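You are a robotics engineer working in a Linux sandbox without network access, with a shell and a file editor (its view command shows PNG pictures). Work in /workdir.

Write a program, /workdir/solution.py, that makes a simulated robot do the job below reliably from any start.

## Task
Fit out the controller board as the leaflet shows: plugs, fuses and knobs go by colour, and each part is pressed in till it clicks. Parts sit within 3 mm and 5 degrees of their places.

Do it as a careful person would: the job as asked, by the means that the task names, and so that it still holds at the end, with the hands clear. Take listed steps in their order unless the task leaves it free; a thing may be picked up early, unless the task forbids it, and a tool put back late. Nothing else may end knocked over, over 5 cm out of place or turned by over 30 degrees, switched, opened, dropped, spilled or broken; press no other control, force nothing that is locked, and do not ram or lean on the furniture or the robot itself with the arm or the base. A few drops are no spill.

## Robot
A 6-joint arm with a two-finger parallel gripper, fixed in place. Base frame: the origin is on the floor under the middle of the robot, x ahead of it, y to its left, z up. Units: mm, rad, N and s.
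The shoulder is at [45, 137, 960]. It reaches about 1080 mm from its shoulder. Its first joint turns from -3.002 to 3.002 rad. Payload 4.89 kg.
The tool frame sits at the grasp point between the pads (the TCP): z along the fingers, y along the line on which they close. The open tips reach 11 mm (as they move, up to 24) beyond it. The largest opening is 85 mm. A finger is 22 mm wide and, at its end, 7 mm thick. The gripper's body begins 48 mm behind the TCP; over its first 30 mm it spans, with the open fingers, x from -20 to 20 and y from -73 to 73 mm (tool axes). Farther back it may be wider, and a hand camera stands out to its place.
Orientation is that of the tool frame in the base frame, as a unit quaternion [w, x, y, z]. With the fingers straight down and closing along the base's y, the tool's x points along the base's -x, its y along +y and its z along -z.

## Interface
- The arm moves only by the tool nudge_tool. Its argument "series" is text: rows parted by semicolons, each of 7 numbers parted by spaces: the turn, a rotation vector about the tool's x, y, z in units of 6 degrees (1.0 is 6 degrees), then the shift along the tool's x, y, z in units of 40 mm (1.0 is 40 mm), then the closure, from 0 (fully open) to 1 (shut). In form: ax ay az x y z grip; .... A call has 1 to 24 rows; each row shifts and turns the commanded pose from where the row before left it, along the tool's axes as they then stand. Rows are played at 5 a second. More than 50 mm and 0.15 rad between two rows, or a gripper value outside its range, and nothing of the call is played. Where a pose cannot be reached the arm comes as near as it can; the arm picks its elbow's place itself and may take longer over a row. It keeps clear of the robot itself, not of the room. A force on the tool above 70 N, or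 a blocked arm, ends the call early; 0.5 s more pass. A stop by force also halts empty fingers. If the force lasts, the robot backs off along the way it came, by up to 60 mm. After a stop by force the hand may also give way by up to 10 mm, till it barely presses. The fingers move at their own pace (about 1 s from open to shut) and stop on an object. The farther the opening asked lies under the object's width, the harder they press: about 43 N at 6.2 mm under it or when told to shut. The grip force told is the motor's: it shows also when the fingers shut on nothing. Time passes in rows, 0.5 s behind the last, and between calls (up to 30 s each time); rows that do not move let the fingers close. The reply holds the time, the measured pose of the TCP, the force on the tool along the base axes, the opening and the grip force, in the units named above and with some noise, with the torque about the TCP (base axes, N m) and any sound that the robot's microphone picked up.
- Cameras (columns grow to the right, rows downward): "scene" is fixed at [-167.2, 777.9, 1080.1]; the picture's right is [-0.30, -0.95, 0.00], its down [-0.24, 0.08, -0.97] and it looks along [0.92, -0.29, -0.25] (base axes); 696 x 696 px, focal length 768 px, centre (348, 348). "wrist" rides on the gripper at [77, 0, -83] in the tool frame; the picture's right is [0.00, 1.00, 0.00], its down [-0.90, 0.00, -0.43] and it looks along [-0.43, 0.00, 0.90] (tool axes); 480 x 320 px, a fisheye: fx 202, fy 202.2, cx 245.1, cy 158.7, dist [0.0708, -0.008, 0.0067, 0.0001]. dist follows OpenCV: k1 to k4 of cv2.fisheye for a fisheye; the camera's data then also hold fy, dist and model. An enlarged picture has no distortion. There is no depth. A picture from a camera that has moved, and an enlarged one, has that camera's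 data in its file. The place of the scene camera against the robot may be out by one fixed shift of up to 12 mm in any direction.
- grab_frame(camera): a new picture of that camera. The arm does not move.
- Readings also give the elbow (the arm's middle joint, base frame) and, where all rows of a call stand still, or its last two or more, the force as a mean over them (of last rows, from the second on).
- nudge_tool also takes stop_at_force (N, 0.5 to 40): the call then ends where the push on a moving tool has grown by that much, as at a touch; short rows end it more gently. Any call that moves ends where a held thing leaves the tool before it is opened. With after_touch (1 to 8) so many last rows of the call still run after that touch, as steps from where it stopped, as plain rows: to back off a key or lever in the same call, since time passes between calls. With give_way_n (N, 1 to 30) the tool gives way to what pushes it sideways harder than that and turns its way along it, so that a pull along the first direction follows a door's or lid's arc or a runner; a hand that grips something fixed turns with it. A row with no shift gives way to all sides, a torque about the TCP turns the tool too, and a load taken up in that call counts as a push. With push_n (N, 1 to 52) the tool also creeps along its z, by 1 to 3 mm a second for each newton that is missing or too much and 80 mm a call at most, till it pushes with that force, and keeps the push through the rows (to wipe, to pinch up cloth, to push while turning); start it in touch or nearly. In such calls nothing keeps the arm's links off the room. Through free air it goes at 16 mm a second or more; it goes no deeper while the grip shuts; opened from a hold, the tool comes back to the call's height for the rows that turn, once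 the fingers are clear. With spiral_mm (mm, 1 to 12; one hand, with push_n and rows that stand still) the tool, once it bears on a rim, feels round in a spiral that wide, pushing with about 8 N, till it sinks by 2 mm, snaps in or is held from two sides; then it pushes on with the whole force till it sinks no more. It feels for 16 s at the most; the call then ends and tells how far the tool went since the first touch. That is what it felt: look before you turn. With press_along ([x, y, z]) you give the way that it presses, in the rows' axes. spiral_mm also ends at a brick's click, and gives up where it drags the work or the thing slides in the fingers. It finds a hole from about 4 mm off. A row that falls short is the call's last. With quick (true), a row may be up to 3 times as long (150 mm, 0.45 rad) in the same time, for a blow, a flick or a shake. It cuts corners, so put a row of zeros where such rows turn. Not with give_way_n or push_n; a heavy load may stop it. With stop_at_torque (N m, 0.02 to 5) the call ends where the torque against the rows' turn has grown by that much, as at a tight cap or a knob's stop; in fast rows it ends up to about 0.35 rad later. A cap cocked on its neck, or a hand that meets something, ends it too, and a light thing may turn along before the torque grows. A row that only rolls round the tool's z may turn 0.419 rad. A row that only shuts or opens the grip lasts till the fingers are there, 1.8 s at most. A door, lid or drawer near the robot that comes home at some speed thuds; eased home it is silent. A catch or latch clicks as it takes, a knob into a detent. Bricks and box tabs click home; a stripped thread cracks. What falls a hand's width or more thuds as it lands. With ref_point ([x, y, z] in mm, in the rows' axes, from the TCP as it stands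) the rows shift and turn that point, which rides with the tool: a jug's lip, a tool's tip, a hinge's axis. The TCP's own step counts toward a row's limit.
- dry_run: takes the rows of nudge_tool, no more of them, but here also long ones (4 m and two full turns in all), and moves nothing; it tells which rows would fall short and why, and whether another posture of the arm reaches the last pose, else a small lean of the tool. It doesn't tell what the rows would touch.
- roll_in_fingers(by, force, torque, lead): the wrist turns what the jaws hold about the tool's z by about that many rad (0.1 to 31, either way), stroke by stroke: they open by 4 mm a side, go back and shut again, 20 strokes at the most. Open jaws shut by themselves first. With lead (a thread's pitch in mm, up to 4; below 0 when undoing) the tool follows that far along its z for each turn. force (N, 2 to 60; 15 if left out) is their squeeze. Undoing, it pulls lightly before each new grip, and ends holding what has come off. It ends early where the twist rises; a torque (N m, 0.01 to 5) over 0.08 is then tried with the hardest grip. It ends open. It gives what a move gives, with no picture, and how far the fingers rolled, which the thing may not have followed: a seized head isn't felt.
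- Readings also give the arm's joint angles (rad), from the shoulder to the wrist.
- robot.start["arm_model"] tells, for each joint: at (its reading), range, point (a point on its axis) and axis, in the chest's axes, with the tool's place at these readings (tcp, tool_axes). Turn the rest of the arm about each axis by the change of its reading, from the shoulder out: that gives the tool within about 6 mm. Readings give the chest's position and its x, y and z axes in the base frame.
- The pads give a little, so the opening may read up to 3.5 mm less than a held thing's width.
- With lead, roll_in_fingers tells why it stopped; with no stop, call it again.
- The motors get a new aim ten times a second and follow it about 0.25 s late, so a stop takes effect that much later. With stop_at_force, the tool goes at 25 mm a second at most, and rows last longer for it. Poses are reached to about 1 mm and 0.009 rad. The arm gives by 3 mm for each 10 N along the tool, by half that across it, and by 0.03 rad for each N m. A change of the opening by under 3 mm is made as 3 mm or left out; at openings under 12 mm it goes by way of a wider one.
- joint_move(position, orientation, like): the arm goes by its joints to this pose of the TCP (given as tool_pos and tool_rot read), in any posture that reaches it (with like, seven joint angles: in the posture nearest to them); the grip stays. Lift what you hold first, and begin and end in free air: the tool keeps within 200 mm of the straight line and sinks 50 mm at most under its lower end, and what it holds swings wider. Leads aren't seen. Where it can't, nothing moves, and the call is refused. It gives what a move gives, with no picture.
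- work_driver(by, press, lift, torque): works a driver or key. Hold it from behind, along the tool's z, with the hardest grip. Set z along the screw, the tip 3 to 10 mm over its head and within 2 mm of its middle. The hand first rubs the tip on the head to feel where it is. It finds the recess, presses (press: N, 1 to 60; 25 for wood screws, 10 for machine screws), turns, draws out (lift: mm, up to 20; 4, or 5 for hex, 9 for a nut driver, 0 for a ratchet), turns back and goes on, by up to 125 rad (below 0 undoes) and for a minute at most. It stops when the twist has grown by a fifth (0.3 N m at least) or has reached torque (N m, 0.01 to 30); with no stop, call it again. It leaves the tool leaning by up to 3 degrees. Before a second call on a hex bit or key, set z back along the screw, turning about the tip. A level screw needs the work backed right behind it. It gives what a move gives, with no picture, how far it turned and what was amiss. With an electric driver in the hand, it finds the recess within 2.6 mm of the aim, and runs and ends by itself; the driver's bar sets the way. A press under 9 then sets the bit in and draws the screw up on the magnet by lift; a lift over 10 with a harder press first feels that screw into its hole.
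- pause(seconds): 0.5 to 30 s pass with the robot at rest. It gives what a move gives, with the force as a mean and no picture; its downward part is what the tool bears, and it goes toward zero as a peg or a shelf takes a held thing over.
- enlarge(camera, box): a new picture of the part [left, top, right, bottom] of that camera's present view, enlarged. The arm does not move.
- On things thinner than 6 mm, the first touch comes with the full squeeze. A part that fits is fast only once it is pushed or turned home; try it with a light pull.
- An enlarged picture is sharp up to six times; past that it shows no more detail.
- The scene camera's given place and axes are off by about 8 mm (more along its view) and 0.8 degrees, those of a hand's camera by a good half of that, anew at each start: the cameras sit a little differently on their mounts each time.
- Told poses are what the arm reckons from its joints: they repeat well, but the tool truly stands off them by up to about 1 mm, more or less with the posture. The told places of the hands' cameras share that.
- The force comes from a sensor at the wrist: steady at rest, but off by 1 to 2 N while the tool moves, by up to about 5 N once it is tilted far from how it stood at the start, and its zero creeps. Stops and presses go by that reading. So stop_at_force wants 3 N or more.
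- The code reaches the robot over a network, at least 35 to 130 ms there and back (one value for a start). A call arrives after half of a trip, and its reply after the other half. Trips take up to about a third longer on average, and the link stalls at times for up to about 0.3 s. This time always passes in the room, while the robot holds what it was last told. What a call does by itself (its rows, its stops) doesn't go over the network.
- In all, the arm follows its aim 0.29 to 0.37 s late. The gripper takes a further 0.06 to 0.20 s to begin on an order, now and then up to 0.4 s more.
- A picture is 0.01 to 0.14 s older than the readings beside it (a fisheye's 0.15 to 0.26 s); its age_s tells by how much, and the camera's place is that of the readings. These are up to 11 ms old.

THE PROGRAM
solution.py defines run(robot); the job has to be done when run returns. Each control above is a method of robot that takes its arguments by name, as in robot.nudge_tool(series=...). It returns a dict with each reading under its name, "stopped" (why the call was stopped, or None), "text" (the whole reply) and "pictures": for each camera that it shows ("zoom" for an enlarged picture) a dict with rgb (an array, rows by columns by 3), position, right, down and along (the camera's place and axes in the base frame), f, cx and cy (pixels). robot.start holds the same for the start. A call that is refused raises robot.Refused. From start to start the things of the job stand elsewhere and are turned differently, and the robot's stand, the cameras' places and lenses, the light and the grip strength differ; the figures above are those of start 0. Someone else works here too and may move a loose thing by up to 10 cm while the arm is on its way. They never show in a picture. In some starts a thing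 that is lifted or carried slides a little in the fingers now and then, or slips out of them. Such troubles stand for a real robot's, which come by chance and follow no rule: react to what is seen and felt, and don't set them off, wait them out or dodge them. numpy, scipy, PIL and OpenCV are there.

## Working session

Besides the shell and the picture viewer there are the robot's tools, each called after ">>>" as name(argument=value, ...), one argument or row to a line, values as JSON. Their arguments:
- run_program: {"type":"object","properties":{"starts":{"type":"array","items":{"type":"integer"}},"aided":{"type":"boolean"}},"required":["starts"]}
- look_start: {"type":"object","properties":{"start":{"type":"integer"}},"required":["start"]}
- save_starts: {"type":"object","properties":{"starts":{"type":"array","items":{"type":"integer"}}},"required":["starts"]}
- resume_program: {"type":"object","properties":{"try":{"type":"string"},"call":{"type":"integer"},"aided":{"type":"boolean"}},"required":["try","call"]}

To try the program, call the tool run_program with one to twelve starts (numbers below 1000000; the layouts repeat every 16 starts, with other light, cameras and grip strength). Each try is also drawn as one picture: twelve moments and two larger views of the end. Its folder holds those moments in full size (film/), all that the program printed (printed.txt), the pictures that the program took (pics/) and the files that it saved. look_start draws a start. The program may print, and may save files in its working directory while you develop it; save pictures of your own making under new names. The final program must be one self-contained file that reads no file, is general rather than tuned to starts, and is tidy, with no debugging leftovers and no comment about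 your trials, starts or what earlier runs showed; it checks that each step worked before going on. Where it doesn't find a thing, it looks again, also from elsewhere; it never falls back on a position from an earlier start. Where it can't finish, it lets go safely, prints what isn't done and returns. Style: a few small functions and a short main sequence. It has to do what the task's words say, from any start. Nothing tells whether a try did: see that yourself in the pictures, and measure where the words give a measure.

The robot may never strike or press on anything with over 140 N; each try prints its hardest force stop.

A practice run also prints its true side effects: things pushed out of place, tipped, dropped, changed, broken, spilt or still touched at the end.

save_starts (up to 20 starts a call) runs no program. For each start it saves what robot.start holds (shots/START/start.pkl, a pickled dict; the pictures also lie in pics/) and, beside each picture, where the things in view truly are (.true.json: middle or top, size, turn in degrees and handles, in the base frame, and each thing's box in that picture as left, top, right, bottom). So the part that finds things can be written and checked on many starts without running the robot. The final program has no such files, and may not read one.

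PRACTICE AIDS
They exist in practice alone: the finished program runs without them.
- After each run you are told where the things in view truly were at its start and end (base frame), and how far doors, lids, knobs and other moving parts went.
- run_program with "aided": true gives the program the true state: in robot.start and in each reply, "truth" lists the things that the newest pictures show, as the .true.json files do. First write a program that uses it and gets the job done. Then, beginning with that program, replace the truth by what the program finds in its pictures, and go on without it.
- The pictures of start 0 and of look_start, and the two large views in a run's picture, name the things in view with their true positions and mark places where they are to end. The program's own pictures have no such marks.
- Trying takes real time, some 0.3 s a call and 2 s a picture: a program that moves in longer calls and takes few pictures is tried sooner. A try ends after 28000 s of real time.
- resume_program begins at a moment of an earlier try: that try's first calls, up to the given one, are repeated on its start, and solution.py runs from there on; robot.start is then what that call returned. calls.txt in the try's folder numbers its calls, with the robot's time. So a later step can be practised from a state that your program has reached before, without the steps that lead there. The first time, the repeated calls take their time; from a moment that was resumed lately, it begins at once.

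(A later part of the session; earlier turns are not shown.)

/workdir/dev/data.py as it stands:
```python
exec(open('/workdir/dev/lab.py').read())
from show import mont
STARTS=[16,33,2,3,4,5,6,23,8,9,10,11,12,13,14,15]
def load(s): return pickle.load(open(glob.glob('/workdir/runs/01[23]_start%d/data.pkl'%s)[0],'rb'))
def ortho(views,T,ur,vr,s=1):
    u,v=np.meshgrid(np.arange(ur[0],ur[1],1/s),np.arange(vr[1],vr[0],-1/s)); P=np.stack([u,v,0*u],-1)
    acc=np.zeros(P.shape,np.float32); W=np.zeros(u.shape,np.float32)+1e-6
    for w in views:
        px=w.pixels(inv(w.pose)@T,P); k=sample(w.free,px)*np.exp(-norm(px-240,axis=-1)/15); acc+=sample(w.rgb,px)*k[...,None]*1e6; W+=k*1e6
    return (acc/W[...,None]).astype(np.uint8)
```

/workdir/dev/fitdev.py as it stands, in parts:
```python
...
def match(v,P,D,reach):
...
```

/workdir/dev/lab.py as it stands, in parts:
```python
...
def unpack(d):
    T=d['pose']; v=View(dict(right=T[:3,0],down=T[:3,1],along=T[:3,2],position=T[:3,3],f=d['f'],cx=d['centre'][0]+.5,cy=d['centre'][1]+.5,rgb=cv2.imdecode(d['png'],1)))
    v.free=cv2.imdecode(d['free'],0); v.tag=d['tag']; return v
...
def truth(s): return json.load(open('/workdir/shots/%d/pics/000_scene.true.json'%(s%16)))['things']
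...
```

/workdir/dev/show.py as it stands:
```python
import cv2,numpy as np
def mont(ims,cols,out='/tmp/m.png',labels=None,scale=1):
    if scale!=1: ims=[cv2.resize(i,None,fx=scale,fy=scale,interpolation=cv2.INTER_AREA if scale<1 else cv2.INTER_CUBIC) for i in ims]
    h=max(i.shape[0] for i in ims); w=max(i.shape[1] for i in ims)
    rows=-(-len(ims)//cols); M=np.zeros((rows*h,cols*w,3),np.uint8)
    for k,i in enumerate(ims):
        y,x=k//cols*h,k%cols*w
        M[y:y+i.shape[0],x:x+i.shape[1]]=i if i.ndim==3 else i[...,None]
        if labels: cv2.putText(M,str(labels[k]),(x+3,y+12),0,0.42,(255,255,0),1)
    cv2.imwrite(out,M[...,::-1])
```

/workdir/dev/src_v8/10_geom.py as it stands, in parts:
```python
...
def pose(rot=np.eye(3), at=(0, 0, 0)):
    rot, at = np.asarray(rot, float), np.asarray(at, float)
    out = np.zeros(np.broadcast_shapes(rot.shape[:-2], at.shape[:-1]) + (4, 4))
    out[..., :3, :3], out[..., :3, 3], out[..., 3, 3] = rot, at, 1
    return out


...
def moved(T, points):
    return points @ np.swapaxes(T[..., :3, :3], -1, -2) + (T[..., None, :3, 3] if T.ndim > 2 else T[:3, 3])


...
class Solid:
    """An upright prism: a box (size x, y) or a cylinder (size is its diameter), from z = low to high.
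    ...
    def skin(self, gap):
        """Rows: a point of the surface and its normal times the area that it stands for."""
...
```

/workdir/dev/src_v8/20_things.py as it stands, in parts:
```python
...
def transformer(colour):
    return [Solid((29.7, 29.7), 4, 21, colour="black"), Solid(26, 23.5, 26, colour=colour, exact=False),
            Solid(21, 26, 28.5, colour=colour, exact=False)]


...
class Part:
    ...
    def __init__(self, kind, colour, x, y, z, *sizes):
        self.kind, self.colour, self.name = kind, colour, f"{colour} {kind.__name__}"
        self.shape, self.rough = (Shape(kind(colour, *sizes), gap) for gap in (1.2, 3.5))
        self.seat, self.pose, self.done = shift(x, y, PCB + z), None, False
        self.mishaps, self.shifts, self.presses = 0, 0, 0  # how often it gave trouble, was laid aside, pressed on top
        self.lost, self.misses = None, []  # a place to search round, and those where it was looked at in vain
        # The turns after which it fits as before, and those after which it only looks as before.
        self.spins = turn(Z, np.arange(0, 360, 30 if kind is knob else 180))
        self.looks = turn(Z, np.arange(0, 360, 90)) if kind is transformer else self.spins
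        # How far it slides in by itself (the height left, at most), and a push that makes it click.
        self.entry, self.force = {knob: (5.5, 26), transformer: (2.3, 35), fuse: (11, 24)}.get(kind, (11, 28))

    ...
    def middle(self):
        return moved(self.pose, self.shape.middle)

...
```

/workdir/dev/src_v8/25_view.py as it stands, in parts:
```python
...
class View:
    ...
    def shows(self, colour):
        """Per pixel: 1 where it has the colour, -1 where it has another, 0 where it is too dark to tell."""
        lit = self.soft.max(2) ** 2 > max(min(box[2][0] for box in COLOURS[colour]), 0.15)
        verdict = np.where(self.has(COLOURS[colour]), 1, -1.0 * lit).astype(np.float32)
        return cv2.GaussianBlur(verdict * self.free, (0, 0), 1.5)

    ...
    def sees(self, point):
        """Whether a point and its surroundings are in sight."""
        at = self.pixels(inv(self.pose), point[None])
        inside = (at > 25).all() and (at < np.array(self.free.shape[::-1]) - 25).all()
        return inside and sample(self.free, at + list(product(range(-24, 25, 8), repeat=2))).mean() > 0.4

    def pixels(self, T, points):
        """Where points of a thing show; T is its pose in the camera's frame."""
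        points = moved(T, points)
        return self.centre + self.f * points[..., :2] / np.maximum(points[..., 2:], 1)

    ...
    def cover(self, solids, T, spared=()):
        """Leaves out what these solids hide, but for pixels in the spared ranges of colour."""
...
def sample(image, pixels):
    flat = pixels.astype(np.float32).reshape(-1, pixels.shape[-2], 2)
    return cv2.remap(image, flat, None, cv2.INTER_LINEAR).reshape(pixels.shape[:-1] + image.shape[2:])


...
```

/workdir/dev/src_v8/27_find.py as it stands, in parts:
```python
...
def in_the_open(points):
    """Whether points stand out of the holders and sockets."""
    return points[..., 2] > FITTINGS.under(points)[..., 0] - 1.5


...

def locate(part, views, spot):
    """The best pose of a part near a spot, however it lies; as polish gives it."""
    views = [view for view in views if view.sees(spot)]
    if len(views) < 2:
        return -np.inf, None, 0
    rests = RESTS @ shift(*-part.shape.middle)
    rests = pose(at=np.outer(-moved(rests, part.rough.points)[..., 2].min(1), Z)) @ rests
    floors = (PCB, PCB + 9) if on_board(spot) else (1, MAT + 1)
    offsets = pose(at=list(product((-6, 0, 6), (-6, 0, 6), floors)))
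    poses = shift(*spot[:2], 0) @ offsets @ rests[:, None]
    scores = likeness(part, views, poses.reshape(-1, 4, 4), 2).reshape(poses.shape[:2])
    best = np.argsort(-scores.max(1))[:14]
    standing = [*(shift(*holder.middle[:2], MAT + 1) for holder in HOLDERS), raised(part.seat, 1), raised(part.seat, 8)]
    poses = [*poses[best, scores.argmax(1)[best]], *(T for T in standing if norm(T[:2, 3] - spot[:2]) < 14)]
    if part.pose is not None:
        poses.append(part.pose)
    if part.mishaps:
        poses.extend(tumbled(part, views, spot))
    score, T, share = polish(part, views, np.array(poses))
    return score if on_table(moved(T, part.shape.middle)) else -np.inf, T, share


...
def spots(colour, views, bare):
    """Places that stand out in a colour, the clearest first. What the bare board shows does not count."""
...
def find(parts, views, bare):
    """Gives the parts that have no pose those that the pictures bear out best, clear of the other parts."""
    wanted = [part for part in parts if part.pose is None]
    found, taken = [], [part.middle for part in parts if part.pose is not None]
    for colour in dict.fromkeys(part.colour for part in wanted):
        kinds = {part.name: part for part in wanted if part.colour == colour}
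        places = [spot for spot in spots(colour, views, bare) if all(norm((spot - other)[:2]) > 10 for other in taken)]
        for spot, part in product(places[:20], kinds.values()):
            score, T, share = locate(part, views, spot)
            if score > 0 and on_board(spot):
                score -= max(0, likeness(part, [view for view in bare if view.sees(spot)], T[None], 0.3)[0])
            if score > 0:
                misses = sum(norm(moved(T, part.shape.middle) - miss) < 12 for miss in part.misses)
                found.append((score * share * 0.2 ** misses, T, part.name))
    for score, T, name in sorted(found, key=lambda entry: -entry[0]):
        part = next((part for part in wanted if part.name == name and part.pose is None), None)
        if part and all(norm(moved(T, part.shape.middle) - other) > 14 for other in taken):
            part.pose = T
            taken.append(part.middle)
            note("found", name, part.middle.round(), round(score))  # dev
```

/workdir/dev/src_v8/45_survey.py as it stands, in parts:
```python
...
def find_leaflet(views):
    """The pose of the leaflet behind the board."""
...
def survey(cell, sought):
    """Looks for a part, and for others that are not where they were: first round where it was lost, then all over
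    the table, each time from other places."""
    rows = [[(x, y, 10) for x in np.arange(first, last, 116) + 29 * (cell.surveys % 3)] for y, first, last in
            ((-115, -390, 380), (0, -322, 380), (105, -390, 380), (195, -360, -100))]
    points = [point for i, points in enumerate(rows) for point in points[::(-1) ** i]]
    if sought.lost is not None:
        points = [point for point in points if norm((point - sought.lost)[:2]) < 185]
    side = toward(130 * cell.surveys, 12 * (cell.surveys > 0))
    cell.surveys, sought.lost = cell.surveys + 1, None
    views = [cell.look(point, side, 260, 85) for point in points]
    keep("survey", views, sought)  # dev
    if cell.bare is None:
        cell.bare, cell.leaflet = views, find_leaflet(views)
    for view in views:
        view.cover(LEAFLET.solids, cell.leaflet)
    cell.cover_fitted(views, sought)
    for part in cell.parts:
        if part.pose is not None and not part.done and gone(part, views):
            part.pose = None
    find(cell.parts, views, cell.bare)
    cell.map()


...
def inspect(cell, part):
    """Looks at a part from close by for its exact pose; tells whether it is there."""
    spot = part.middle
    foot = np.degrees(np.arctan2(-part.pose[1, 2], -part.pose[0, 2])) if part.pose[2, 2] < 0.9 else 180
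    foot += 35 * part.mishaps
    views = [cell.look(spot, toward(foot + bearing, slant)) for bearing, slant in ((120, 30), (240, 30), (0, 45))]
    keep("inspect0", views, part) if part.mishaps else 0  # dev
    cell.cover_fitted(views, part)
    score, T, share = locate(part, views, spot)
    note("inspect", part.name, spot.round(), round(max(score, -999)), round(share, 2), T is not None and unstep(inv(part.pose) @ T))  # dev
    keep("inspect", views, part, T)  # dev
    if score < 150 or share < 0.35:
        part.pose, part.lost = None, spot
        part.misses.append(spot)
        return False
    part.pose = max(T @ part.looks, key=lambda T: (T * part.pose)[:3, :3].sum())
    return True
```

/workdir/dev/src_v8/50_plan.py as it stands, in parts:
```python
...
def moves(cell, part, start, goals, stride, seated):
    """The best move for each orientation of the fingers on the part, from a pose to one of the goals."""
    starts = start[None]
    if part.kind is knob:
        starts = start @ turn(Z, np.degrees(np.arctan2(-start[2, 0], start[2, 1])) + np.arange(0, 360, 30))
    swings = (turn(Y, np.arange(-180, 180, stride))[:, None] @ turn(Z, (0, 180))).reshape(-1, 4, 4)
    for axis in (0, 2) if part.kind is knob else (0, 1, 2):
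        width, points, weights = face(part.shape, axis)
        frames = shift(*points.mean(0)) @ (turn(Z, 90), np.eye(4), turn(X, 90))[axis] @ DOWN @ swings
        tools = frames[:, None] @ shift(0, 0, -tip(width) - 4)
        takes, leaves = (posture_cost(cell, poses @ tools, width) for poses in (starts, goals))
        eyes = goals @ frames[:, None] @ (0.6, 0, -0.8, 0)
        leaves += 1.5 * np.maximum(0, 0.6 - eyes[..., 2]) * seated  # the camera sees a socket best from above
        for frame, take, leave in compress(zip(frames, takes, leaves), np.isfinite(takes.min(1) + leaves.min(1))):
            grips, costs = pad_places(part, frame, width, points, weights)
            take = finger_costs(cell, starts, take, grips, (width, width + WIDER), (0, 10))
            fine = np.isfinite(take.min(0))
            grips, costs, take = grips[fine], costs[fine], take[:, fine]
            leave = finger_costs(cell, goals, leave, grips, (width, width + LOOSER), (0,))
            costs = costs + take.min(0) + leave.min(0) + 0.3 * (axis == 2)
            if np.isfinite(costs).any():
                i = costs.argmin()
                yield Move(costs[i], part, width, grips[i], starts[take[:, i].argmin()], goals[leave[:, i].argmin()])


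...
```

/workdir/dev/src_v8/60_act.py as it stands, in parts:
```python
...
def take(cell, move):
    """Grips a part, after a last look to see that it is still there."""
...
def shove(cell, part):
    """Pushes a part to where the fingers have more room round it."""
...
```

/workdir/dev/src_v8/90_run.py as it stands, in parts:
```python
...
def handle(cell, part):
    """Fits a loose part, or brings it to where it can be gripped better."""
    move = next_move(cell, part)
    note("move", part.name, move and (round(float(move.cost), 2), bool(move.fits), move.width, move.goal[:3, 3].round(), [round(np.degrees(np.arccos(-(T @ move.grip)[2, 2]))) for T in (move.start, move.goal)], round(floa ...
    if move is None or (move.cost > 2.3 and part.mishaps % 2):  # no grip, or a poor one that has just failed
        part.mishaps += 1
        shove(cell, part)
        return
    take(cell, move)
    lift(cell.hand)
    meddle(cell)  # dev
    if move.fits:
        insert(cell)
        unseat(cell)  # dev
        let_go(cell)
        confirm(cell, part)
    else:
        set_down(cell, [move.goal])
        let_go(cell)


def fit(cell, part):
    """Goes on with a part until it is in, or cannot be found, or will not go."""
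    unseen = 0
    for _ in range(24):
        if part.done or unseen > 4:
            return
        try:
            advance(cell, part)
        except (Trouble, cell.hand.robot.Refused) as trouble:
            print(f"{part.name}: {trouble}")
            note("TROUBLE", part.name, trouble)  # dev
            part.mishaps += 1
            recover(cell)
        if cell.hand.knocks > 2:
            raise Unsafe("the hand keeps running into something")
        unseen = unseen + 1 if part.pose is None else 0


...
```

```bash
cd /workdir/runs; cat > /tmp/ins.py <<'E'
import glob,re,collections
seq=collections.defaultdict(list)
for f in sorted(glob.glob('/workdir/runs/02[02345]_*/log.txt')+glob.glob('/workdir/runs/019_*/log.txt')):
    cur=None
    for l in open(f):
        w=l.split()
        if len(w)<2: continue
        if w[1]=='move':
            cur=[f.split('/')[-2],w[0],re.search(r'\[(\d+), (\d+)\]',l).group(2) if 'None' not in l else '']; seq[w[3]].append(cur)
        elif w[1] in('touch','felt') and cur:
            v=[float(x) for x in re.search(r'\[(.*?)\]',l).group(1).split()]
            cur.append(('t' if w[1]=='touch' else 'f')+'%.1f'%v[2])
        elif w[1]=='pressed' and cur: cur.append('P'+w[-1])
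for k,v in seq.items():
    v=[c for c in v if len(c)>3]
    print(k,len(v),'first time',sum(c[4:5]==['P1'] for c in v),'after feel',sum(c[5:6]==['P1'] and c[4][0]=='f' for c in v),'never',sum('P1' not in c for c in v))
    for c in v:
        if k=='transformer' or not (c[4:5]==['P1'] or (c[5:6]==['P1'] and c[4][0]=='f')): print('   ',' '.join(c))
E
python3 /tmp/ins.py
```

```text
plug 175 first time 170 after feel 0 never 3
    020_start208 320.1 40 t6.2 P0 t6.7 P1
    020_start209 268.5 65 t5.7 P0 t5.2 P1
    020_start213 528.1 45 t7.1 P0 t8.6 P0
    025_start237 218.7 40 t7.8 P0 t6.2 P0 t5.7 P0 t5.0 P0
    025_start240 357.9 30 t9.3 P0
transformer 49 first time 17 after feel 3 never 9
    019_start200 372.0 0 t4.6 t3.9 t5.2
    019_start201 502.6 0 t3.7 t3.1 t4.8 t0.5 P1
    019_start202 538.2 55 t3.1 t1.5 P0 t2.9 t2.2 P0 t3.9 t2.4
    019_start202 678.7 40 t1.1 P1
    019_start203 641.9 0 t1.3 P1
    019_start204 338.5 0 t3.9 t3.6 t4.5 t3.8 t4.4 t4.7
    019_start204 437.9 5 t3.9 t3.3 t4.4 t4.1 t4.4 t4.5
    019_start204 536.3 5 t3.4 t1.0 P1
    019_start205 334.6 0 t3.8 t3.1 t3.8 t0.9 P1
    019_start206 462.9 0 t1.0 P1
    019_start207 446.0 0 t1.1 P1
    020_start208 965.5 5 t1.1 P1
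    020_start209 1063.1 0 t3.5 f3.3 t1.0 P1
    020_start212 902.1 5 t4.2 f4.3 t1.5 P1
    020_start213 860.7 30 t1.7 P1
    022_start214 483.6 0 t3.7 f3.7 t0.6 P1
    022_start215 348.1 5 t4.2 f4.2 t1.1 P1
    022_start216 370.6 0 t3.6 f3.6 t2.9 f0.8 P1
    023_start222 396.6 0 t4.0 f4.2 t1.6 P1
    023_start223 525.1 0 t3.6 f3.6 t1.0 P1
    023_start224 593.4 0 t1.1 P1
    023_start225 384.4 10 t4.0 f3.9 t1.2 P1
    023_start226 408.1 0 t1.4 P1
    023_start227 413.4 0 t0.9 P1
    023_start900 418.5 0 t4.4 f4.4 t4.3 f1.1 P1
    023_start901 525.8 5 t0.9 P1
    024_start228 473.7 0 t3.3 f3.3 t3.0 f0.3 P1
    024_start229 534.0 0 t3.7 f3.6 t0.9 P1
    024_start230 556.1 0 t0.9 P1
    024_start231 421.7 10 t4.4 f4.6 t1.6 P1
    024_start902 652.4 0 t18.3 t18.0 t18.0 t17.6
    024_start902 724.4 5 t3.6 f3.6 t0.7 P1
    024_start905 588.5 0 t1.1 P1
    025_start232 394.9 0 t1.7 P1
    025_start233 565.7 0 t3.0 f0.8 P1
    025_start234 505.1 0 t1.4 P1
    025_start235 414.0 0 t4.6 f4.6 t1.7 P1
    025_start236 377.9 0 t3.7 f3.7 t1.1 P1
    025_start237 624.2 5 t5.7 f2.8 t6.0 f6.0 t4.9 f2.3 t5.8 f5.3
    025_start237 734.6 5 t1.0 P1
    025_start238 495.6 0 t0.8 P1
    025_start239 2180.0 45 t5.1 f3.3 t0.3 P0 t4.6 f3.3 t5.0 f5.0
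    025_start239 2315.2 40 t5.7 f5.3
    025_start239 2495.1 30 t6.0 f3.1 t5.7 f4.1 t4.6 f5.2 t3.8 f3.8
    025_start239 2614.1 40 t1.7 P1
    025_start240 545.5 0 t4.0 f4.2 t4.6 f1.4 P1
    025_start241 402.5 10 t4.1 f4.1 t3.5 f1.2 P1
    025_start242 429.5 0 t2.6 f0.6 P1
    025_start243 354.5 0 t3.1 f0.8 P1
relay 130 first time 127 after feel 0 never 2
    019_start204 681.7 55 t5.5 P0 t6.7 P1
    019_start205 672.8 55 t5.2 P0 t9.8 P0 t2.4 P0 t-1.7 P0 t-2.2 P0 t-3.3 P0
    023_start223 638.6 35 t5.6 P0 t4.7 P0 t3.0 P0 t3.4 P0
card 101 first time 85 after feel 0 never 16
    019_start200 1566.2 50 t-2.8 P0 t-2.8 P0 t-1.8 P0 t-2.9 P0 t-1.4 P0 t-1.6 P0
    019_start200 1680.7 45 t-2.9 P0 t-2.4 P0 t-2.5 P0 t-2.9 P0 t-2.7 P0 t-2.6 P0
    019_start200 1796.9 65 t-3.0 P0 t-2.5 P0 t-3.5 P0 t-3.2 P0 t-2.5 P0 t-3.5 P0
    019_start200 1915.4 55 t-3.3 P0 t-2.5 P0 t-3.3 P0 t-3.0 P0 t-1.9 P0 t-2.6 P0
    019_start200 2030.3 50 t-1.2 P0 t-1.7 P0 t-3.0 P0 t-2.1 P0 t1.8 P0 t4.5 P0
    019_start200 2160.7 40 t-1.3 P0 t7.8 P0 t5.7 P0 t7.7 P0 t-2.5 P0 t-2.9 P0
    019_start200 2271.3 65 t-3.1 P0 t-3.2 P0 t-2.5 P0 t-3.0 P0 t-2.4 P0 t-2.8 P0
    019_start200 2591.6 65 t-2.4 P0
    019_start200 2653.3 60 t-1.2 P0 t-1.4 P0 t-2.6 P0 t-3.4 P0 t-2.9 P0 t-2.4 P0
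    019_start201 882.8 60 t-3.1 P0 t-3.7 P0 t-3.6 P0 t-3.2 P0 t-3.5 P0 t-2.9 P0
    019_start201 1156.5 50 t-0.6 P0 t3.1 P0 t1.0 P0 t4.2 P0 t-3.0 P0 t-3.1 P0
    019_start201 1280.3 45 t9.6 P0 t-0.6 P0 t-1.5 P0 t-0.8 P0 t-0.8 P0 t-1.6 P0
    019_start201 1450.6 60 t-3.4 P0 t-3.0 P0 t-3.5 P0 t-2.9 P0 t-3.0 P0 t-2.9 P0
    019_start202 963.9 65 t-2.5 P0 t-3.6 P0 t-2.4 P0 t-3.0 P0 t-3.4 P0 t-3.0 P0
    019_start206 867.8 55 t-2.6 P0
    019_start207 642.9 45 t-1.4 P0 t-1.6 P0 t-1.3 P0 t-1.3 P0 t-2.1 P0 t-3.5 P0
fuse 134 first time 109 after feel 0 never 20
    019_start200 2890.0 0 t7.9
    019_start200 3045.8 35 t7.3 P0 t5.9 P1
    019_start202 1463.1 50 t5.4 P0 t6.2 P1
    019_start202 1529.1 0 t6.4 P0 t2.1 P0 t3.6 P0 t1.2 P0 t6.1 P0
    019_start202 1796.2 50 t5.8 P0 t5.5 P0 t-0.5 P0 t0.9 P0 t-2.7 P0 t-3.0 P0
    019_start202 1909.8 50 t5.7 P0 t-2.6 P0 t-3.2 P0 t-2.8 P0 t-3.0 P0 t-3.0 P0
    019_start202 2028.3 45 t7.3 P0 t3.7 P0 t-2.9 P0 t-3.5 P0 t-2.4 P0 t-3.6 P0
    019_start202 2144.5 50 t0.5 P0 t0.5 P0 t-2.6 P0 t0.5 P0 t-2.4 P0 t-3.1 P0
    019_start203 1384.2 50 t0.9 P0 t0.6 P0 t-1.0 P1
    019_start203 1554.9 50 t2.3 P0
    019_start204 1083.3 50 t0.2 P0 t-1.6 P0 t3.5 P0 t-2.8 P0 t0.1 P0 t-1.2 P0
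    019_start204 1246.9 45 t3.5 P0 t3.3 P0 t3.5 P0 t-2.8 P0 t-2.8 P0 t-3.1 P0
    019_start204 1364.0 45 t2.9 P0
    019_start205 1021.5 45 t5.5 P0 t5.5 P0 t5.6 P0 t-3.0 P0 t-3.2 P0 t-3.3 P0
    019_start205 1156.1 45 t8.2 P0
    019_start207 972.8 45 t2.7 P0 t4.4 P0 t-1.0 P0 t-0.1 P0 t-2.4 P0 t-2.4 P0
    019_start207 1096.5 45 t2.9 P0 t5.0 P0 t-2.7 P0 t-1.8 P0 t-2.8 P0 t-2.4 P0
    019_start207 1382.0 45 t3.3 P0 t3.1 P0 t2.2 P0 t-3.4 P0 t-2.5 P0 t-2.4 P0
    019_start207 1502.8 45 t4.0 P0 t2.8 P0 t-2.1 P0 t-3.0 P0 t-3.6 P0 t-2.7 P0
    019_start207 2113.8 50 t-2.8 P0
    020_start210 2633.4 45 t8.7 P0 t3.0 P0 t3.9 P0 t-1.0 P0
    022_start216 967.8 50 t-2.4 P0 t-4.6 P0 t-2.8 P0 t-3.0 P0
    023_start225 1167.4 35 t8.2 P0 t6.6 P1
    024_start228 1299.8 0 t8.9 P0 t9.3 P0 t11.0 P1
    025_start242 885.0 0 t7.5 P0 t7.6 P0 t7.6 P0
knob 96 first time 60 after feel 33 never 0
    019_start200 3768.2 0 t8.0 t1.1 P1
    019_start201 2955.2 0 t7.6 t1.5 P1
    019_start201 3009.4 50 t7.4 t5.5 P1
```

```bash
cd /workdir/dev; export OMP_NUM_THREADS=1 OPENBLAS_NUM_THREADS=1; cat > /tmp/a.py <<'E'
exec(open('data.py').read())
ims=[]
G=np.stack(np.meshgrid(np.arange(-446,374,10.),np.arange(254,-194,-10.),12),-1)[:,:,0]
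for s in (232,233,236,238,243,242):
    k=pickle.load(open('/workdir/runs/025_start%d/k001.pkl'%s,'rb'))
    views=[unpack(d) for d in k['views']]
    for v in views: v.cover(LEAFLET.solids,k['leaflet'])
    n=np.array([[sum(bool(v.sees(p)) for v in views) for p in r] for r in G])
    im=np.array([(255,0,0),(255,200,0),(0,170,0),(0,110,0)],np.uint8)[n.clip(0,3)]
    ims.append(cv2.resize(im,None,fx=6,fy=6,interpolation=cv2.INTER_NEAREST))
    print(s,len(views),[(n==i).mean().round(2) for i in range(3)])
mont(ims,3)
E
python3 /tmp/a.py
```

```text
232 24 [np.float64(0.16), np.float64(0.12), np.float64(0.22)]
233 24 [np.float64(0.16), np.float64(0.07), np.float64(0.2)]
236 24 [np.float64(0.16), np.float64(0.07), np.float64(0.19)]
238 24 [np.float64(0.14), np.float64(0.09), np.float64(0.21)]
243 24 [np.float64(0.14), np.float64(0.08), np.float64(0.22)]
242 24 [np.float64(0.15), np.float64(0.07), np.float64(0.2)]
```

View /tmp/m.png

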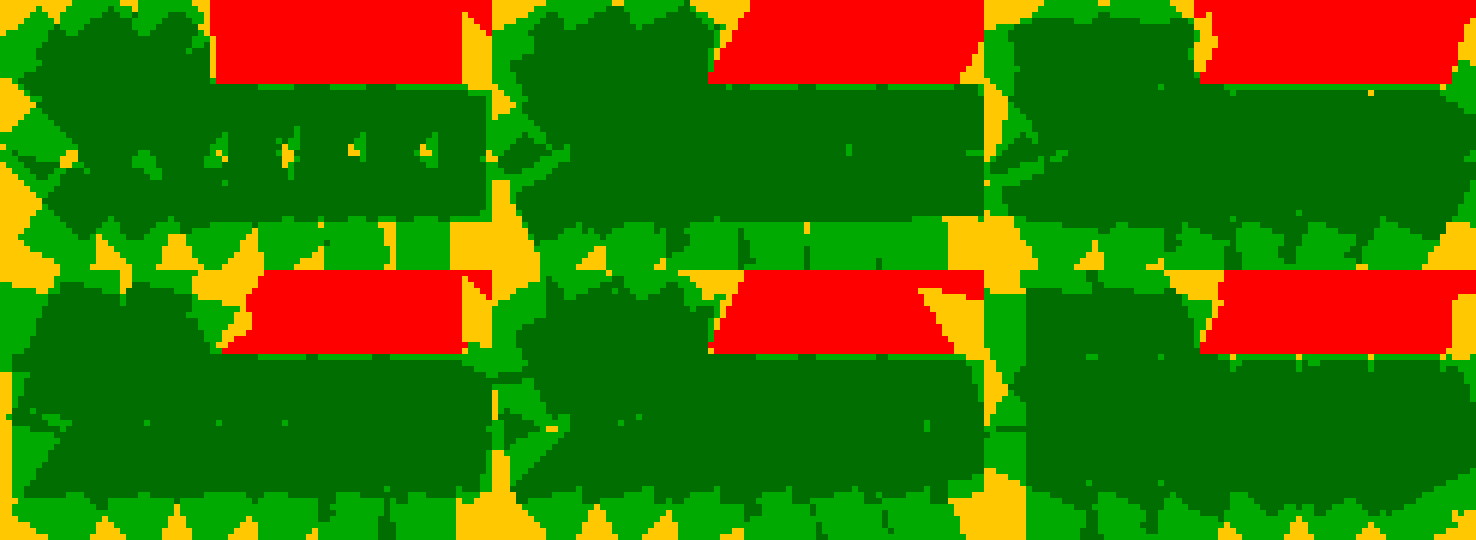

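```bash
cd /workdir/runs; cat > /tmp/insp.py <<'E'
import glob,re
rows=[]
for f in sorted(glob.glob('/workdir/runs/02[02345]_*/log.txt')):
    L=[l for l in open(f) if not re.match(r' *[\d.]+ +(\.|keep) ',l)]
    for i,l in enumerate(L):
        m=re.match(r' *([\d.]+) inspect (\w+ \w+) \[(.*?)\] (-?\d+) ([\d.]+)',l)
        if m:
            sc,sh=int(m.group(4)),float(m.group(5))
            nxt=[x.split()[1:3] for x in L[i+1:i+5]]
            rows.append((round(sc*sh),sc,sh,f.split('/')[-2],m.group(1),m.group(2),m.group(3),' '.join(' '.join(n) for n in nxt)[:70]))
acc=[r for r in rows if r[1]>=150 and r[2]>=.35]
print(len(rows),len(acc))
for r in sorted(acc)[:32]: print(*r)
E
python3 /tmp/insp.py
```

```text
1107 1042
81 179 0.45 025_start232 2705.7 white relay  36. -52.  50. move white before 0.18 raised at TROUBLE white
97 237 0.41 025_start232 2217.7 white relay -81.  66.  49. move white before 0.21 raised at TROUBLE white
105 234 0.45 025_start232 2489.9 white relay  89. -51.  57. move white before 0.67 gripped 0.0 raised at
139 398 0.35 023_start224 399.5 grey plug  115. -206.   15. move grey before 0.13 raised at TROUBLE grey
166 338 0.49 020_start209 1786.2 purple card 60. 18. 45. move purple before 0.38 TROUBLE purple inspect purple
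228 476 0.48 024_start905 1562.7 white knob  141. -117.    8. move white before 0.6 gripped 19.4 in hand
243 427 0.57 024_start230 1679.9 yellow fuse -24. -46.  35. move yellow before 0.88 gripped 6.1 in hand
248 355 0.7 025_start234 505.1 copper transformer 308.  26.  22. move copper before 0.83 gripped 30.0 in hand
249 337 0.74 025_start234 1053.8 yellow fuse -275.  -62.   17. move yellow before 0.88 gripped 6.1 in hand
254 454 0.56 025_start243 1142.6 blue knob 241. -82.  14. move blue before 0.58 gripped 19.2 in hand
260 449 0.58 023_start226 801.1 red fuse -220.  -62.   17. move red before 0.83 gripped 5.6 raised at
260 465 0.56 024_start230 1903.9 blue knob 177. -36.  15. move blue before 0.67 gripped 19.5 in hand
263 342 0.77 020_start212 2355.7 yellow fuse -275.  -62.   17. move yellow before 0.85 gripped 6.0 TROUBLE yellow
265 564 0.47 020_start208 1635.7 purple card 76. 22. 55. move purple before 0.3 TROUBLE purple inspect purple
276 424 0.65 025_start236 844.7 blue fuse -165.  -62.   17. move blue before 0.76 gripped 5.9 in hand
281 420 0.67 024_start902 1660.0 yellow fuse -24. -46.  34. top 0.3141617736647433 height yellow inspect red move red
281 502 0.56 024_start230 1779.8 white knob  171. -114.    9. move white before 0.55 gripped 19.2 in hand
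289 452 0.64 022_start214 1338.0 white knob  171. -113.    9. move white before 0.61 gripped 19.2 in hand
301 443 0.68 022_start216 829.3 red fuse -220.  -62.   17. move red before 0.88 gripped 5.7 in hand
313 460 0.68 023_start900 1166.8 blue fuse -165.  -62.   16. move blue before 0.84 gripped 6.1 in hand
319 498 0.64 020_start213 1928.8 blue fuse  -3. -21.  32. move blue before 0.8 gripped 5.5 in hand
329 620 0.53 020_start212 2697.3 blue knob 204. -40.  14. move blue before 0.56 gripped 19.6 TROUBLE blue
329 658 0.5 020_start208 1666.3 purple card 84. 25. 46. move purple before 0.72 gripped 42.0 inspect purple
333 476 0.7 025_start242 885.0 red fuse -220.  -62.   17. move red before 0.82 gripped 5.9 in hand
334 428 0.78 020_start209 2739.8 blue fuse -60. -16.  26. move blue before 0.89 gripped 19.1 inspect blue
334 464 0.72 024_start231 1139.4 blue fuse -56. -46.  34. top 0.5671835039391837 height blue inspect yellow move yellow
336 551 0.61 020_start210 3067.8 blue knob 189. -23.  16. move blue before 0.56 gripped 19.1 in hand
337 456 0.74 023_start900 1213.7 yellow fuse -275.  -62.   17. move yellow before 0.96 gripped 6.1 in hand
337 649 0.52 025_start234 1166.0 white knob 209. -30.  15. move white before 0.69 gripped 19.6 in hand
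338 490 0.69 025_start233 1514.0 white knob  141. -117.    9. move white before 0.58 gripped 19.1 in hand
343 520 0.66 025_start232 1667.5 red fuse -220.  -62.   17. move red before 0.8 gripped 6.0 in hand
343 623 0.55 025_start234 1221.7 blue knob 245. -99.  15. move blue before 0.6 gripped 19.6 in hand
```

```bash
cd /workdir/dev; python3 - <<'E'
def sub(p,a,b):
    s=open(p).read(); assert s.count(a)==1,(p,a,s.count(a)); open(p,'w').write(s.replace(a,b))
sub('src/20_things.py','''            Solid(21, 26, 28.5, colour=colour, exact=False)]
''','''            Solid(21, 26, 28.5, colour=colour, exact=False),
            *(Solid((2, 2), 0, 4, at, exact=False) for at in product((-11.5, 11.5), repeat=2))]
''')
sub('src/20_things.py','''        self.mishaps, self.shifts, self.presses = 0, 0, 0  # how often it gave trouble, was laid aside, pressed on top
''','''        self.mishaps, self.shifts, self.presses = 0, 0, 0  # how often it gave trouble, was laid aside, pressed on top
        self.searches, self.balks = 0, 0  # searches since it was last seen, and failed grips since it was last moved
''')
sub('src/27_find.py','''def locate(part, views, spot):
    """The best pose of a part near a spot, however it lies; as polish gives it."""
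    views = [view for view in views if view.sees(spot)]
    if len(views) < 2:
''','''def locate(part, views, spot, least):
    """The best pose of a part near a spot, however it lies, if at least so many views show it; as polish gives it."""
    views = [view for view in views if view.sees(spot)]
    if len(views) < least:
''')
sub('src/27_find.py','''            score, T, share = locate(part, views, spot)
''','''            score, T, share = locate(part, views, spot, 1)
''')
sub('src/27_find.py','''                found.append((score * share * 0.2 ** misses, T, part.name))
''','''                trust = 0.2 ** misses * min(1, 0.6 * sum(view.sees(spot) for view in views))
                found.append((score * share * trust, T, part.name))
''')
sub('src/45_survey.py','''    """Looks for a part, and for others that are not where they were: first round where it was lost, then all over
    the table, each time from other places."""''','''    """Looks for a part, and for others that are not where they were: by turns round where it was lost and all over
    the table, each time from other places."""''')
sub('src/45_survey.py','''    if sought.lost is not None:
''','''    if sought.lost is not None and sought.searches % 2 == 0:
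''')
sub('src/45_survey.py','''    cell.surveys, sought.lost = cell.surveys + 1, None
''','''    cell.surveys, sought.searches, sought.lost = cell.surveys + 1, sought.searches + 1, None
''')
sub('src/45_survey.py','''locate(part, views, spot)
''','''locate(part, views, spot, 2)
''')
sub('src/45_survey.py','''    if score < 150 or share < 0.35:
''','''    if share < 0.35 or score * share < 140:
''')
sub('src/45_survey.py','''    part.pose = max(T @ part.looks, key=lambda T: (T * part.pose)[:3, :3].sum())
''','''    part.pose, part.searches = max(T @ part.looks, key=lambda T: (T * part.pose)[:3, :3].sum()), 0
''')
sub('src/50_plan.py','''    for axis in (0, 2) if part.kind is knob else (0, 1, 2):
''','''    for axis in {knob: (0, 2), transformer: (0, 1)}.get(part.kind, (0, 1, 2)):
''')
sub('src/90_run.py','''    if move is None or (move.cost > 2.3 and part.mishaps % 2):  # no grip, or a poor one that has just failed
        part.mishaps += 1
        shove(cell, part)
        return
    take(cell, move)
''','''    if move is None or part.balks > (0 if move.cost > 2.3 else 2):  # a poor grip gets one try, a good one three
        part.mishaps, part.balks = part.mishaps + 1, 0
        shove(cell, part)
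        return
    part.balks += 1
    take(cell, move)
    part.balks = 0
''')
sub('src/90_run.py','''    unseen = 0
    for _ in range(24):
        if part.done or unseen > 4:
''','''    part.searches = 0
    for _ in range(45):
        if part.done or part.searches > 10:
''')
sub('src/90_run.py','''        unseen = unseen + 1 if part.pose is None else 0
''','')
E
grep -n "locate(" *.py src/*.py | grep -v solution_ | head -20; cat t_find.py | head -40
```

```text
t_close.py:7:        sc,T,q=locate(p,V,moved(R[s,i][0],p.shape.middle)+RANDOM.normal(size=3)*2); out[s,i]=(T,q,sc)
src/27_find.py:75:def locate(part, views, spot, least):
src/27_find.py:133:            score, T, share = locate(part, views, spot, 1)
src/45_survey.py:121:    score, T, share = locate(part, views, spot, 2)
__name__='x'; exec(open('ref.py').read())
R={**pickle.load(open('ref0.pkl','rb')),**pickle.load(open('ref1.pkl','rb'))}
def diff(p,A,B):
    d=norm(moved(A,p.shape.middle)-moved(B,p.shape.middle))
    if p.kind is knob: return d,np.degrees(np.arccos(np.clip(A[:3,2]@B[:3,2],-1,1)))
    return d,min(np.degrees(norm(unstep(inv(A)@B@turn(Z,a))[3:])) for a in range(0,360,90 if p.kind is transformer else 180))
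def go(s):
    D=load(s); V=[unpack(d) for d in D['survey']]
    for v in V: v.cover(LEAFLET.solids,shift(115,118,0)@turn(X,-30))
    P=kit(); t=time.time(); found=find(P,V,[]); line=[]
    for k,p in enumerate(P):
        if p.pose is None: line.append('[%s none]'%p.name); continue
        c=[(diff(p,p.pose,R[s,i][0]),i) for i in range(16) if K[IDX[i]].name==p.name]; (d,a),i=min(c)
        line.append('%d/%.2f'%p.score+('[%s %d d%.1f a%d q%.2f]'%(p.name,i,d,a,R[s,i][1]) if d>1.5 or a>8 else ''))
    print(s,len(found),'%.0fs'%(time.time()-t),' '.join(line),flush=True)
    return [p.pose for p in P]
if sys.argv[0].endswith('t_find.py'):
    out={s:go(s) for s in STARTS[int(sys.argv[1])::2]}; pickle.dump(out,open('found%s.pkl'%sys.argv[1],'wb'))
```

```bash
cd /workdir/dev; export OMP_NUM_THREADS=1 OPENBLAS_NUM_THREADS=1; cat > t_first.py <<'E'
exec(open('data.py').read())
runs=sorted(glob.glob('/workdir/runs/025_*'))+sorted(glob.glob('/workdir/runs/024_start2*'))
FOUND=[]
def note(*a):
    if a[0]=='found': FOUND.append(a)
for run in runs[int(sys.argv[1])::2]:
    s=int(run.split('start')[1]); k=pickle.load(open(run+'/k001.pkl','rb')); V=[unpack(d) for d in k['views']]
    leaf=find_leaflet(V)
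    for v in V: v.cover(LEAFLET.solids,leaf)
    P=kit(); FOUND.clear(); t=time.time(); find(P,V,V)
    T=[(x['name'],moved(inv(k['frame']),np.array(x.get('centre',x.get('middle')),float))) for x in truth(s) if 'middle' in x or 'centre' in x]
    bad=[]
    for p in P:
        if p.pose is None: bad.append(p.name+' none'); continue
        key=p.kind.__name__
        d=min(norm(c-p.middle) for n,c in T if key in n and (p.colour in n or key=='transformer'))
        if d>5: bad.append('%s off %.0f at %s'%(p.name,d,p.middle.round()))
    print(s,'%.0fs'%(time.time()-t),'min score',min(f[3] for f in FOUND),'T',[f[3] for f in FOUND if 'transf' in f[1]],bad,flush=True)
E
(python3 t_first.py 0 > /tmp/f0.txt 2>&1 & python3 t_first.py 1 > /tmp/f1.txt 2>&1; wait); cat /tmp/f0.txt /tmp/f1.txt
```

```text
232 51s min score 406 T [586] []
234 60s min score 408 T [603] []
236 72s min score 407 T [551] []
238 54s min score 560 T [619] ['orange plug none']
240 58s min score 401 T [401] []
242 53s min score 292 T [626] []
228 60s min score 356 T [482] []
230 58s min score 301 T [388] []
233 62s min score 292 T [634] []
235 58s min score 325 T [700] []
237 60s min score 261 T [488] []
239 52s min score 474 T [505] []
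241 59s min score 311 T [718] ['white relay off 5 at [-301. -115.    9.]']
243 61s min score 346 T [499] []
229 60s min score 411 T [475] []
231 58s min score 414 T [630] []
```

```bash
cd /workdir/dev; grep -E "found orange" ../runs/025_start238/log.txt; export OMP_NUM_THREADS=1 OPENBLAS_NUM_THREADS=1; cat > /tmp/a.py <<'E'
exec(open('data.py').read())
K=kit(); part=K[1]
k=pickle.load(open('/workdir/runs/025_start238/k001.pkl','rb'))
P=moved(inv(k['frame']),np.array([457.0, 762.0, 768.0])); print(P)
ims=[]
views=[unpack(d) for d in k['views']]
for v in views: v.cover(LEAFLET.solids,k['leaflet'])
sp=spots('orange',views,views)
print(len(views),len(sp),sp[:25].round().tolist())
vs=[v for v in views if v.sees(P)]
print(' sees',len(vs), locate(part,views,P,1)[::2])
for v in vs[:6]:
    c=v.pixels(inv(v.pose),P[None])[0].astype(int)
    im=cv2.getRectSubPix(v.rgb,(120,120),tuple(map(float,c))); ims.append(cv2.resize(im,(250,250)))
    hsv=cv2.cvtColor(v.soft**2,cv2.COLOR_RGB2HSV); print(hsv[c[1]-6:c[1]+7:6,c[0]-6:c[0]+7:6].reshape(-1,3).round(2).tolist())
    sh=cv2.getRectSubPix(((v.shows('orange')+1)*127).astype(np.uint8),(120,120),tuple(map(float,c))); ims.append(cv2.resize(cv2.cvtColor(sh,cv2.COLOR_GRAY2RGB),(250,250)))
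mont(ims,6)
E
python3 /tmp/a.py
```

```text
 297.4 found orange plug [-236.   62.   18.] 546
[-235.91   61.49   17.67]
24 1 [[344.0, 80.0, 14.0]]
 sees 4 (np.float64(396.0081787109375), np.float32(0.9315767))
[[35.689998626708984, 0.36000001430511475, 0.949999988079071], [36.66999816894531, 0.38999998569488525, 0.9900000095367432], [35.959999084472656, 0.46000000834465027, 0.9800000190734863], [32.709999084472656, 0.25, 0.6200000047683716], [35.83000183105469, 0.33000001311302185, 0.9200000166893005], [36.13999938964844, 0.36000001430511475, 0.9900000095367432], [24.25, 0.2199999988079071, 0.5699999928474426], [37.08000183105469, 0.30000001192092896, 0.8700000047683716], [36.79999923706055, 0.3100000023841858, 0.9900000095367432]]
[[18.969999313354492, 0.10000000149011612, 0.4699999988079071], [30.979999542236328, 0.33000001311302185, 0.8899999856948853], [31.170000076293945, 0.3199999928474426, 0.9100000262260437], [32.59000015258789, 0.4399999976158142, 0.9100000262260437], [31.18000030517578, 0.4699999988079071, 0.9399999976158142], [30.790000915527344, 0.5099999904632568, 0.9399999976158142], [31.889999389648438, 0.25, 0.550000011920929], [31.510000228881836, 0.4000000059604645, 0.8600000143051147], [30.729999542236328, 0.4000000059604645, 0.9399999976158142]]
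[[31.920000076293945, 0.6299999952316284, 0.9300000071525574], [33.130001068115234, 0.36000001430511475, 0.9300000071525574], [32.81999969482422, 0.33000001311302185, 0.949999988079071], [32.880001068115234, 0.6100000143051147, 0.8500000238418579], [32.66999816894531, 0.6299999952316284, 0.6600000262260437], [23.770000457763672, 0.28999999165534973, 0.3100000023841858], [28.889999389648438, 0.5299999713897705, 0.38999998569488525], [32.689998626708984, 0.6200000047683716, 0.8799999952316284], [31.209999084472656, 0.5199999809265137, 0.5699999928474426]]
[[32.439998626708984, 0.4300000071525574, 0.9399999976158142], [32.779998779296875, 0.6499999761581421, 0.9399999976158142], [34.279998779296875, 0.1599999964237213, 0.9800000190734863], [32.63999938964844, 0.47999998927116394, 0.7900000214576721], [33.150001525878906, 0.6399999856948853, 0.9100000262260437], [29.329999923706055, 0.6100000143051147, 0.3700000047683716], [22.530000686645508, 0.3499999940395355, 0.28999999165534973], [31.850000381469727, 0.6499999761581421, 0.5299999713897705], [33.31999969482422, 0.6600000262260437, 0.7699999809265137]]
```

View /tmp/m.png

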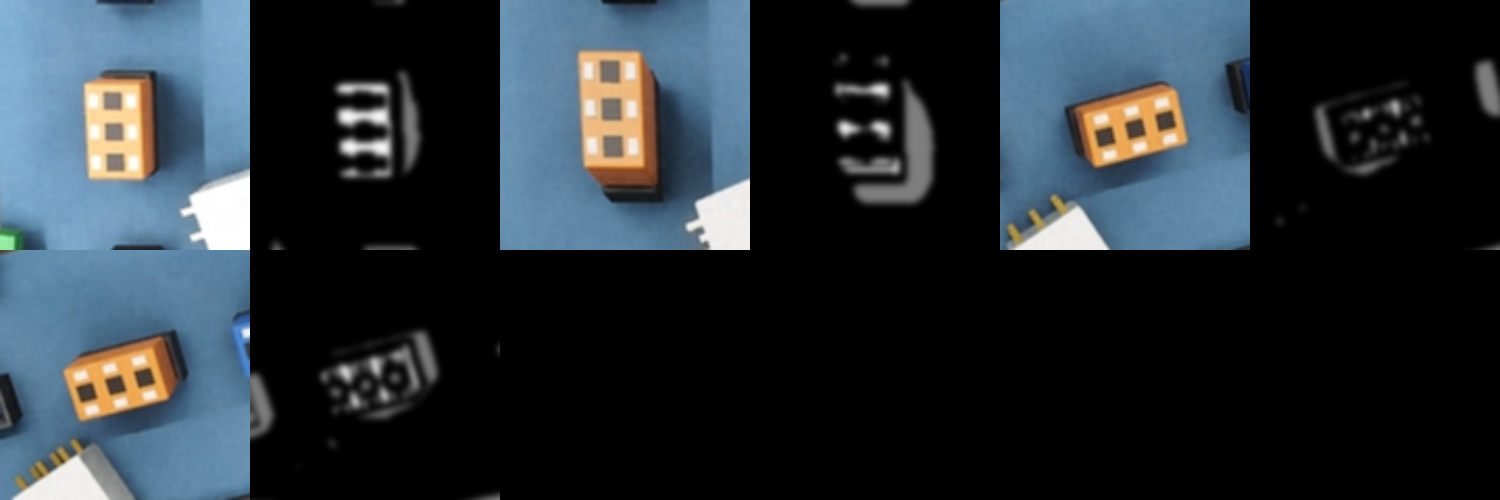

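```bash
cd /workdir/dev; export OMP_NUM_THREADS=1 OPENBLAS_NUM_THREADS=1; cat > /tmp/a.py <<'E'
exec(open('data.py').read())
K=kit(); part=K[1]
C={'now':COLOURS['orange'],'A':COLOURS['orange']+[((29,43),(0.42,1),(0.82,1))],'B':COLOURS['orange']+[((30,43),(0.5,1),(0.7,1)),((30,43),(0.35,1),(0.86,1))]}
G=np.stack(np.meshgrid(np.arange(-440,370,4.),np.arange(-190,250,4.),0),-1)[:,:,0].reshape(-1,3)
G=G[(abs(G[:,1])>112)&~((G[:,1]>100)&(G[:,0]>-120))]
for run in sorted(glob.glob('/workdir/runs/02[2345]_*')):
    s=int(run.split('start')[1])
    k=pickle.load(open(run+'/k001.pkl','rb')); k2=None
    for n in range(2,30):
        q=pickle.load(open(run+'/k%03d.pkl'%n,'rb'))
        if q['tag']=='inspect' and q['part']==1 and q['T'] is not None: k2=q; break
    V=[unpack(d) for d in k['views']]; T=k2['T']; skin=np.concatenate([sk for _,sk in part.rough.skins]); Pn=moved(T,skin[:,:3]); N=skin[:,3:]@T[:3,:3].T
    out=[]
    for name,box in C.items():
        a=b=c=d=0
        for v in V:
            m=v.has(box).astype(np.float32); px=v.pixels(inv(v.pose),G); ok=((px>5)&(px<475)).all(1)
            if ok.any(): a+=sample(m,px[ok]).sum(); b+=ok.sum()
            if v.sees(T[:3,3]):
                f=((v.pose[:3,3]-Pn)*N).sum(1).clip(0)*in_the_open(Pn); c+=(f*sample(m,v.pixels(inv(v.pose),Pn))).sum(); d+=f.sum()
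        out.append('%s wood %.3f plug %.2f'%(name,a/b,c/max(d,1)))
    print(s,' | '.join(out),flush=True)
E
python3 /tmp/a.py
```

```text
214 now wood 0.006 plug 0.73 | A wood 0.008 plug 0.94 | B wood 0.008 plug 0.93
215 now wood 0.000 plug 0.36 | A wood 0.000 plug 0.38 | B wood 0.000 plug 0.41
216 now wood 0.003 plug 0.79 | A wood 0.004 plug 0.80 | B wood 0.004 plug 0.80
222 now wood 0.000 plug 0.23 | A wood 0.008 plug 0.31 | B wood 0.008 plug 0.32
223 now wood 0.000 plug 0.86 | A wood 0.000 plug 0.87 | B wood 0.004 plug 0.88
224 now wood 0.002 plug 0.25 | A wood 0.002 plug 0.60 | B wood 0.002 plug 0.53
225 now wood 0.000 plug 0.30 | A wood 0.000 plug 0.32 | B wood 0.000 plug 0.33
226 now wood 0.003 plug 0.51 | A wood 0.004 plug 0.63 | B wood 0.018 plug 0.63
227 now wood 0.000 plug 0.45 | A wood 0.000 plug 0.46 | B wood 0.000 plug 0.46
900 now wood 0.000 plug 0.91 | A wood 0.000 plug 0.93 | B wood 0.001 plug 0.93
901 now wood 0.008 plug 0.91 | A wood 0.009 plug 0.92 | B wood 0.008 plug 0.92
228 now wood 0.000 plug 0.91 | A wood 0.000 plug 0.94 | B wood 0.003 plug 0.94
229 now wood 0.009 plug 0.95 | A wood 0.009 plug 0.95 | B wood 0.013 plug 0.95
230 now wood 0.008 plug 0.88 | A wood 0.009 plug 0.90 | B wood 0.023 plug 0.89
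231 now wood 0.001 plug 0.45 | A wood 0.033 plug 0.50 | B wood 0.117 plug 0.50
902 now wood 0.006 plug 0.70 | A wood 0.007 plug 0.81 | B wood 0.006 plug 0.70
905 now wood 0.003 plug 0.61 | A wood 0.003 plug 0.64 | B wood 0.004 plug 0.62
232 now wood 0.005 plug 0.97 | A wood 0.005 plug 0.97 | B wood 0.006 plug 0.97
233 now wood 0.005 plug 0.84 | A wood 0.005 plug 0.84 | B wood 0.005 plug 0.84
234 now wood 0.004 plug 0.72 | A wood 0.004 plug 0.73 | B wood 0.004 plug 0.73
235 now wood 0.003 plug 0.62 | A wood 0.009 plug 0.76 | B wood 0.020 plug 0.76
236 now wood 0.007 plug 0.69 | A wood 0.007 plug 0.79 | B wood 0.007 plug 0.72
237 now wood 0.027 plug 0.46 | A wood 0.096 plug 0.48 | B wood 0.049 plug 0.48
238 now wood 0.000 plug 0.15 | A wood 0.001 plug 0.33 | B wood 0.011 plug 0.38
239 now wood 0.000 plug 0.84 | A wood 0.001 plug 0.85 | B wood 0.001 plug 0.85
240 now wood 0.007 plug 0.72 | A wood 0.021 plug 0.72 | B wood 0.010 plug 0.72
241 now wood 0.000 plug 0.18 | A wood 0.000 plug 0.35 | B wood 0.000 plug 0.34
242 now wood 0.001 plug 0.33 | A wood 0.002 plug 0.82 | B wood 0.010 plug 0.80
243 now wood 0.020 plug 0.15 | A wood 0.047 plug 0.16 | B wood 0.108 plug 0.18
```

```bash
cd /workdir/dev; export OMP_NUM_THREADS=1 OPENBLAS_NUM_THREADS=1; cat > /tmp/a.py <<'E'
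exec(open('data.py').read())
K=kit(); part=K[1]; ims=[];lab=[]
for name in ('025_start243','023_start225','025_start241','023_start222','022_start215','023_start227'):
    run='/workdir/runs/'+name
    k=pickle.load(open(run+'/k001.pkl','rb')); k2=None
    for n in range(2,30):
        q=pickle.load(open(run+'/k%03d.pkl'%n,'rb'))
        if q['tag']=='inspect' and q['part']==1 and q['T'] is not None: k2=q; break
    V=[unpack(d) for d in k['views']]; T=k2['T']; skin=np.concatenate([sk for _,sk in part.rough.skins]); Pn=moved(T,skin[:,:3]); N=skin[:,3:]@T[:3,:3].T
    for v in [v for v in V if v.sees(T[:3,3])][:3]:
        f=((v.pose[:3,3]-Pn)*N).sum(1).clip(0)*in_the_open(Pn); hsv=cv2.cvtColor(v.soft**2,cv2.COLOR_RGB2HSV)
        h=sample(hsv,v.pixels(inv(v.pose),Pn))[f>0.5*f.max()]
        c=v.pixels(inv(v.pose),moved(T,part.shape.middle)[None])[0]
        ims.append(cv2.resize(cv2.getRectSubPix(v.rgb,(100,100),tuple(map(float,c))),(200,200))); lab.append(name[-3:]+' %d %.2f %.2f'%tuple(np.median(h,0)))
mont(ims,6,labels=lab)
E
python3 /tmp/a.py
```

```text
(no output)
```

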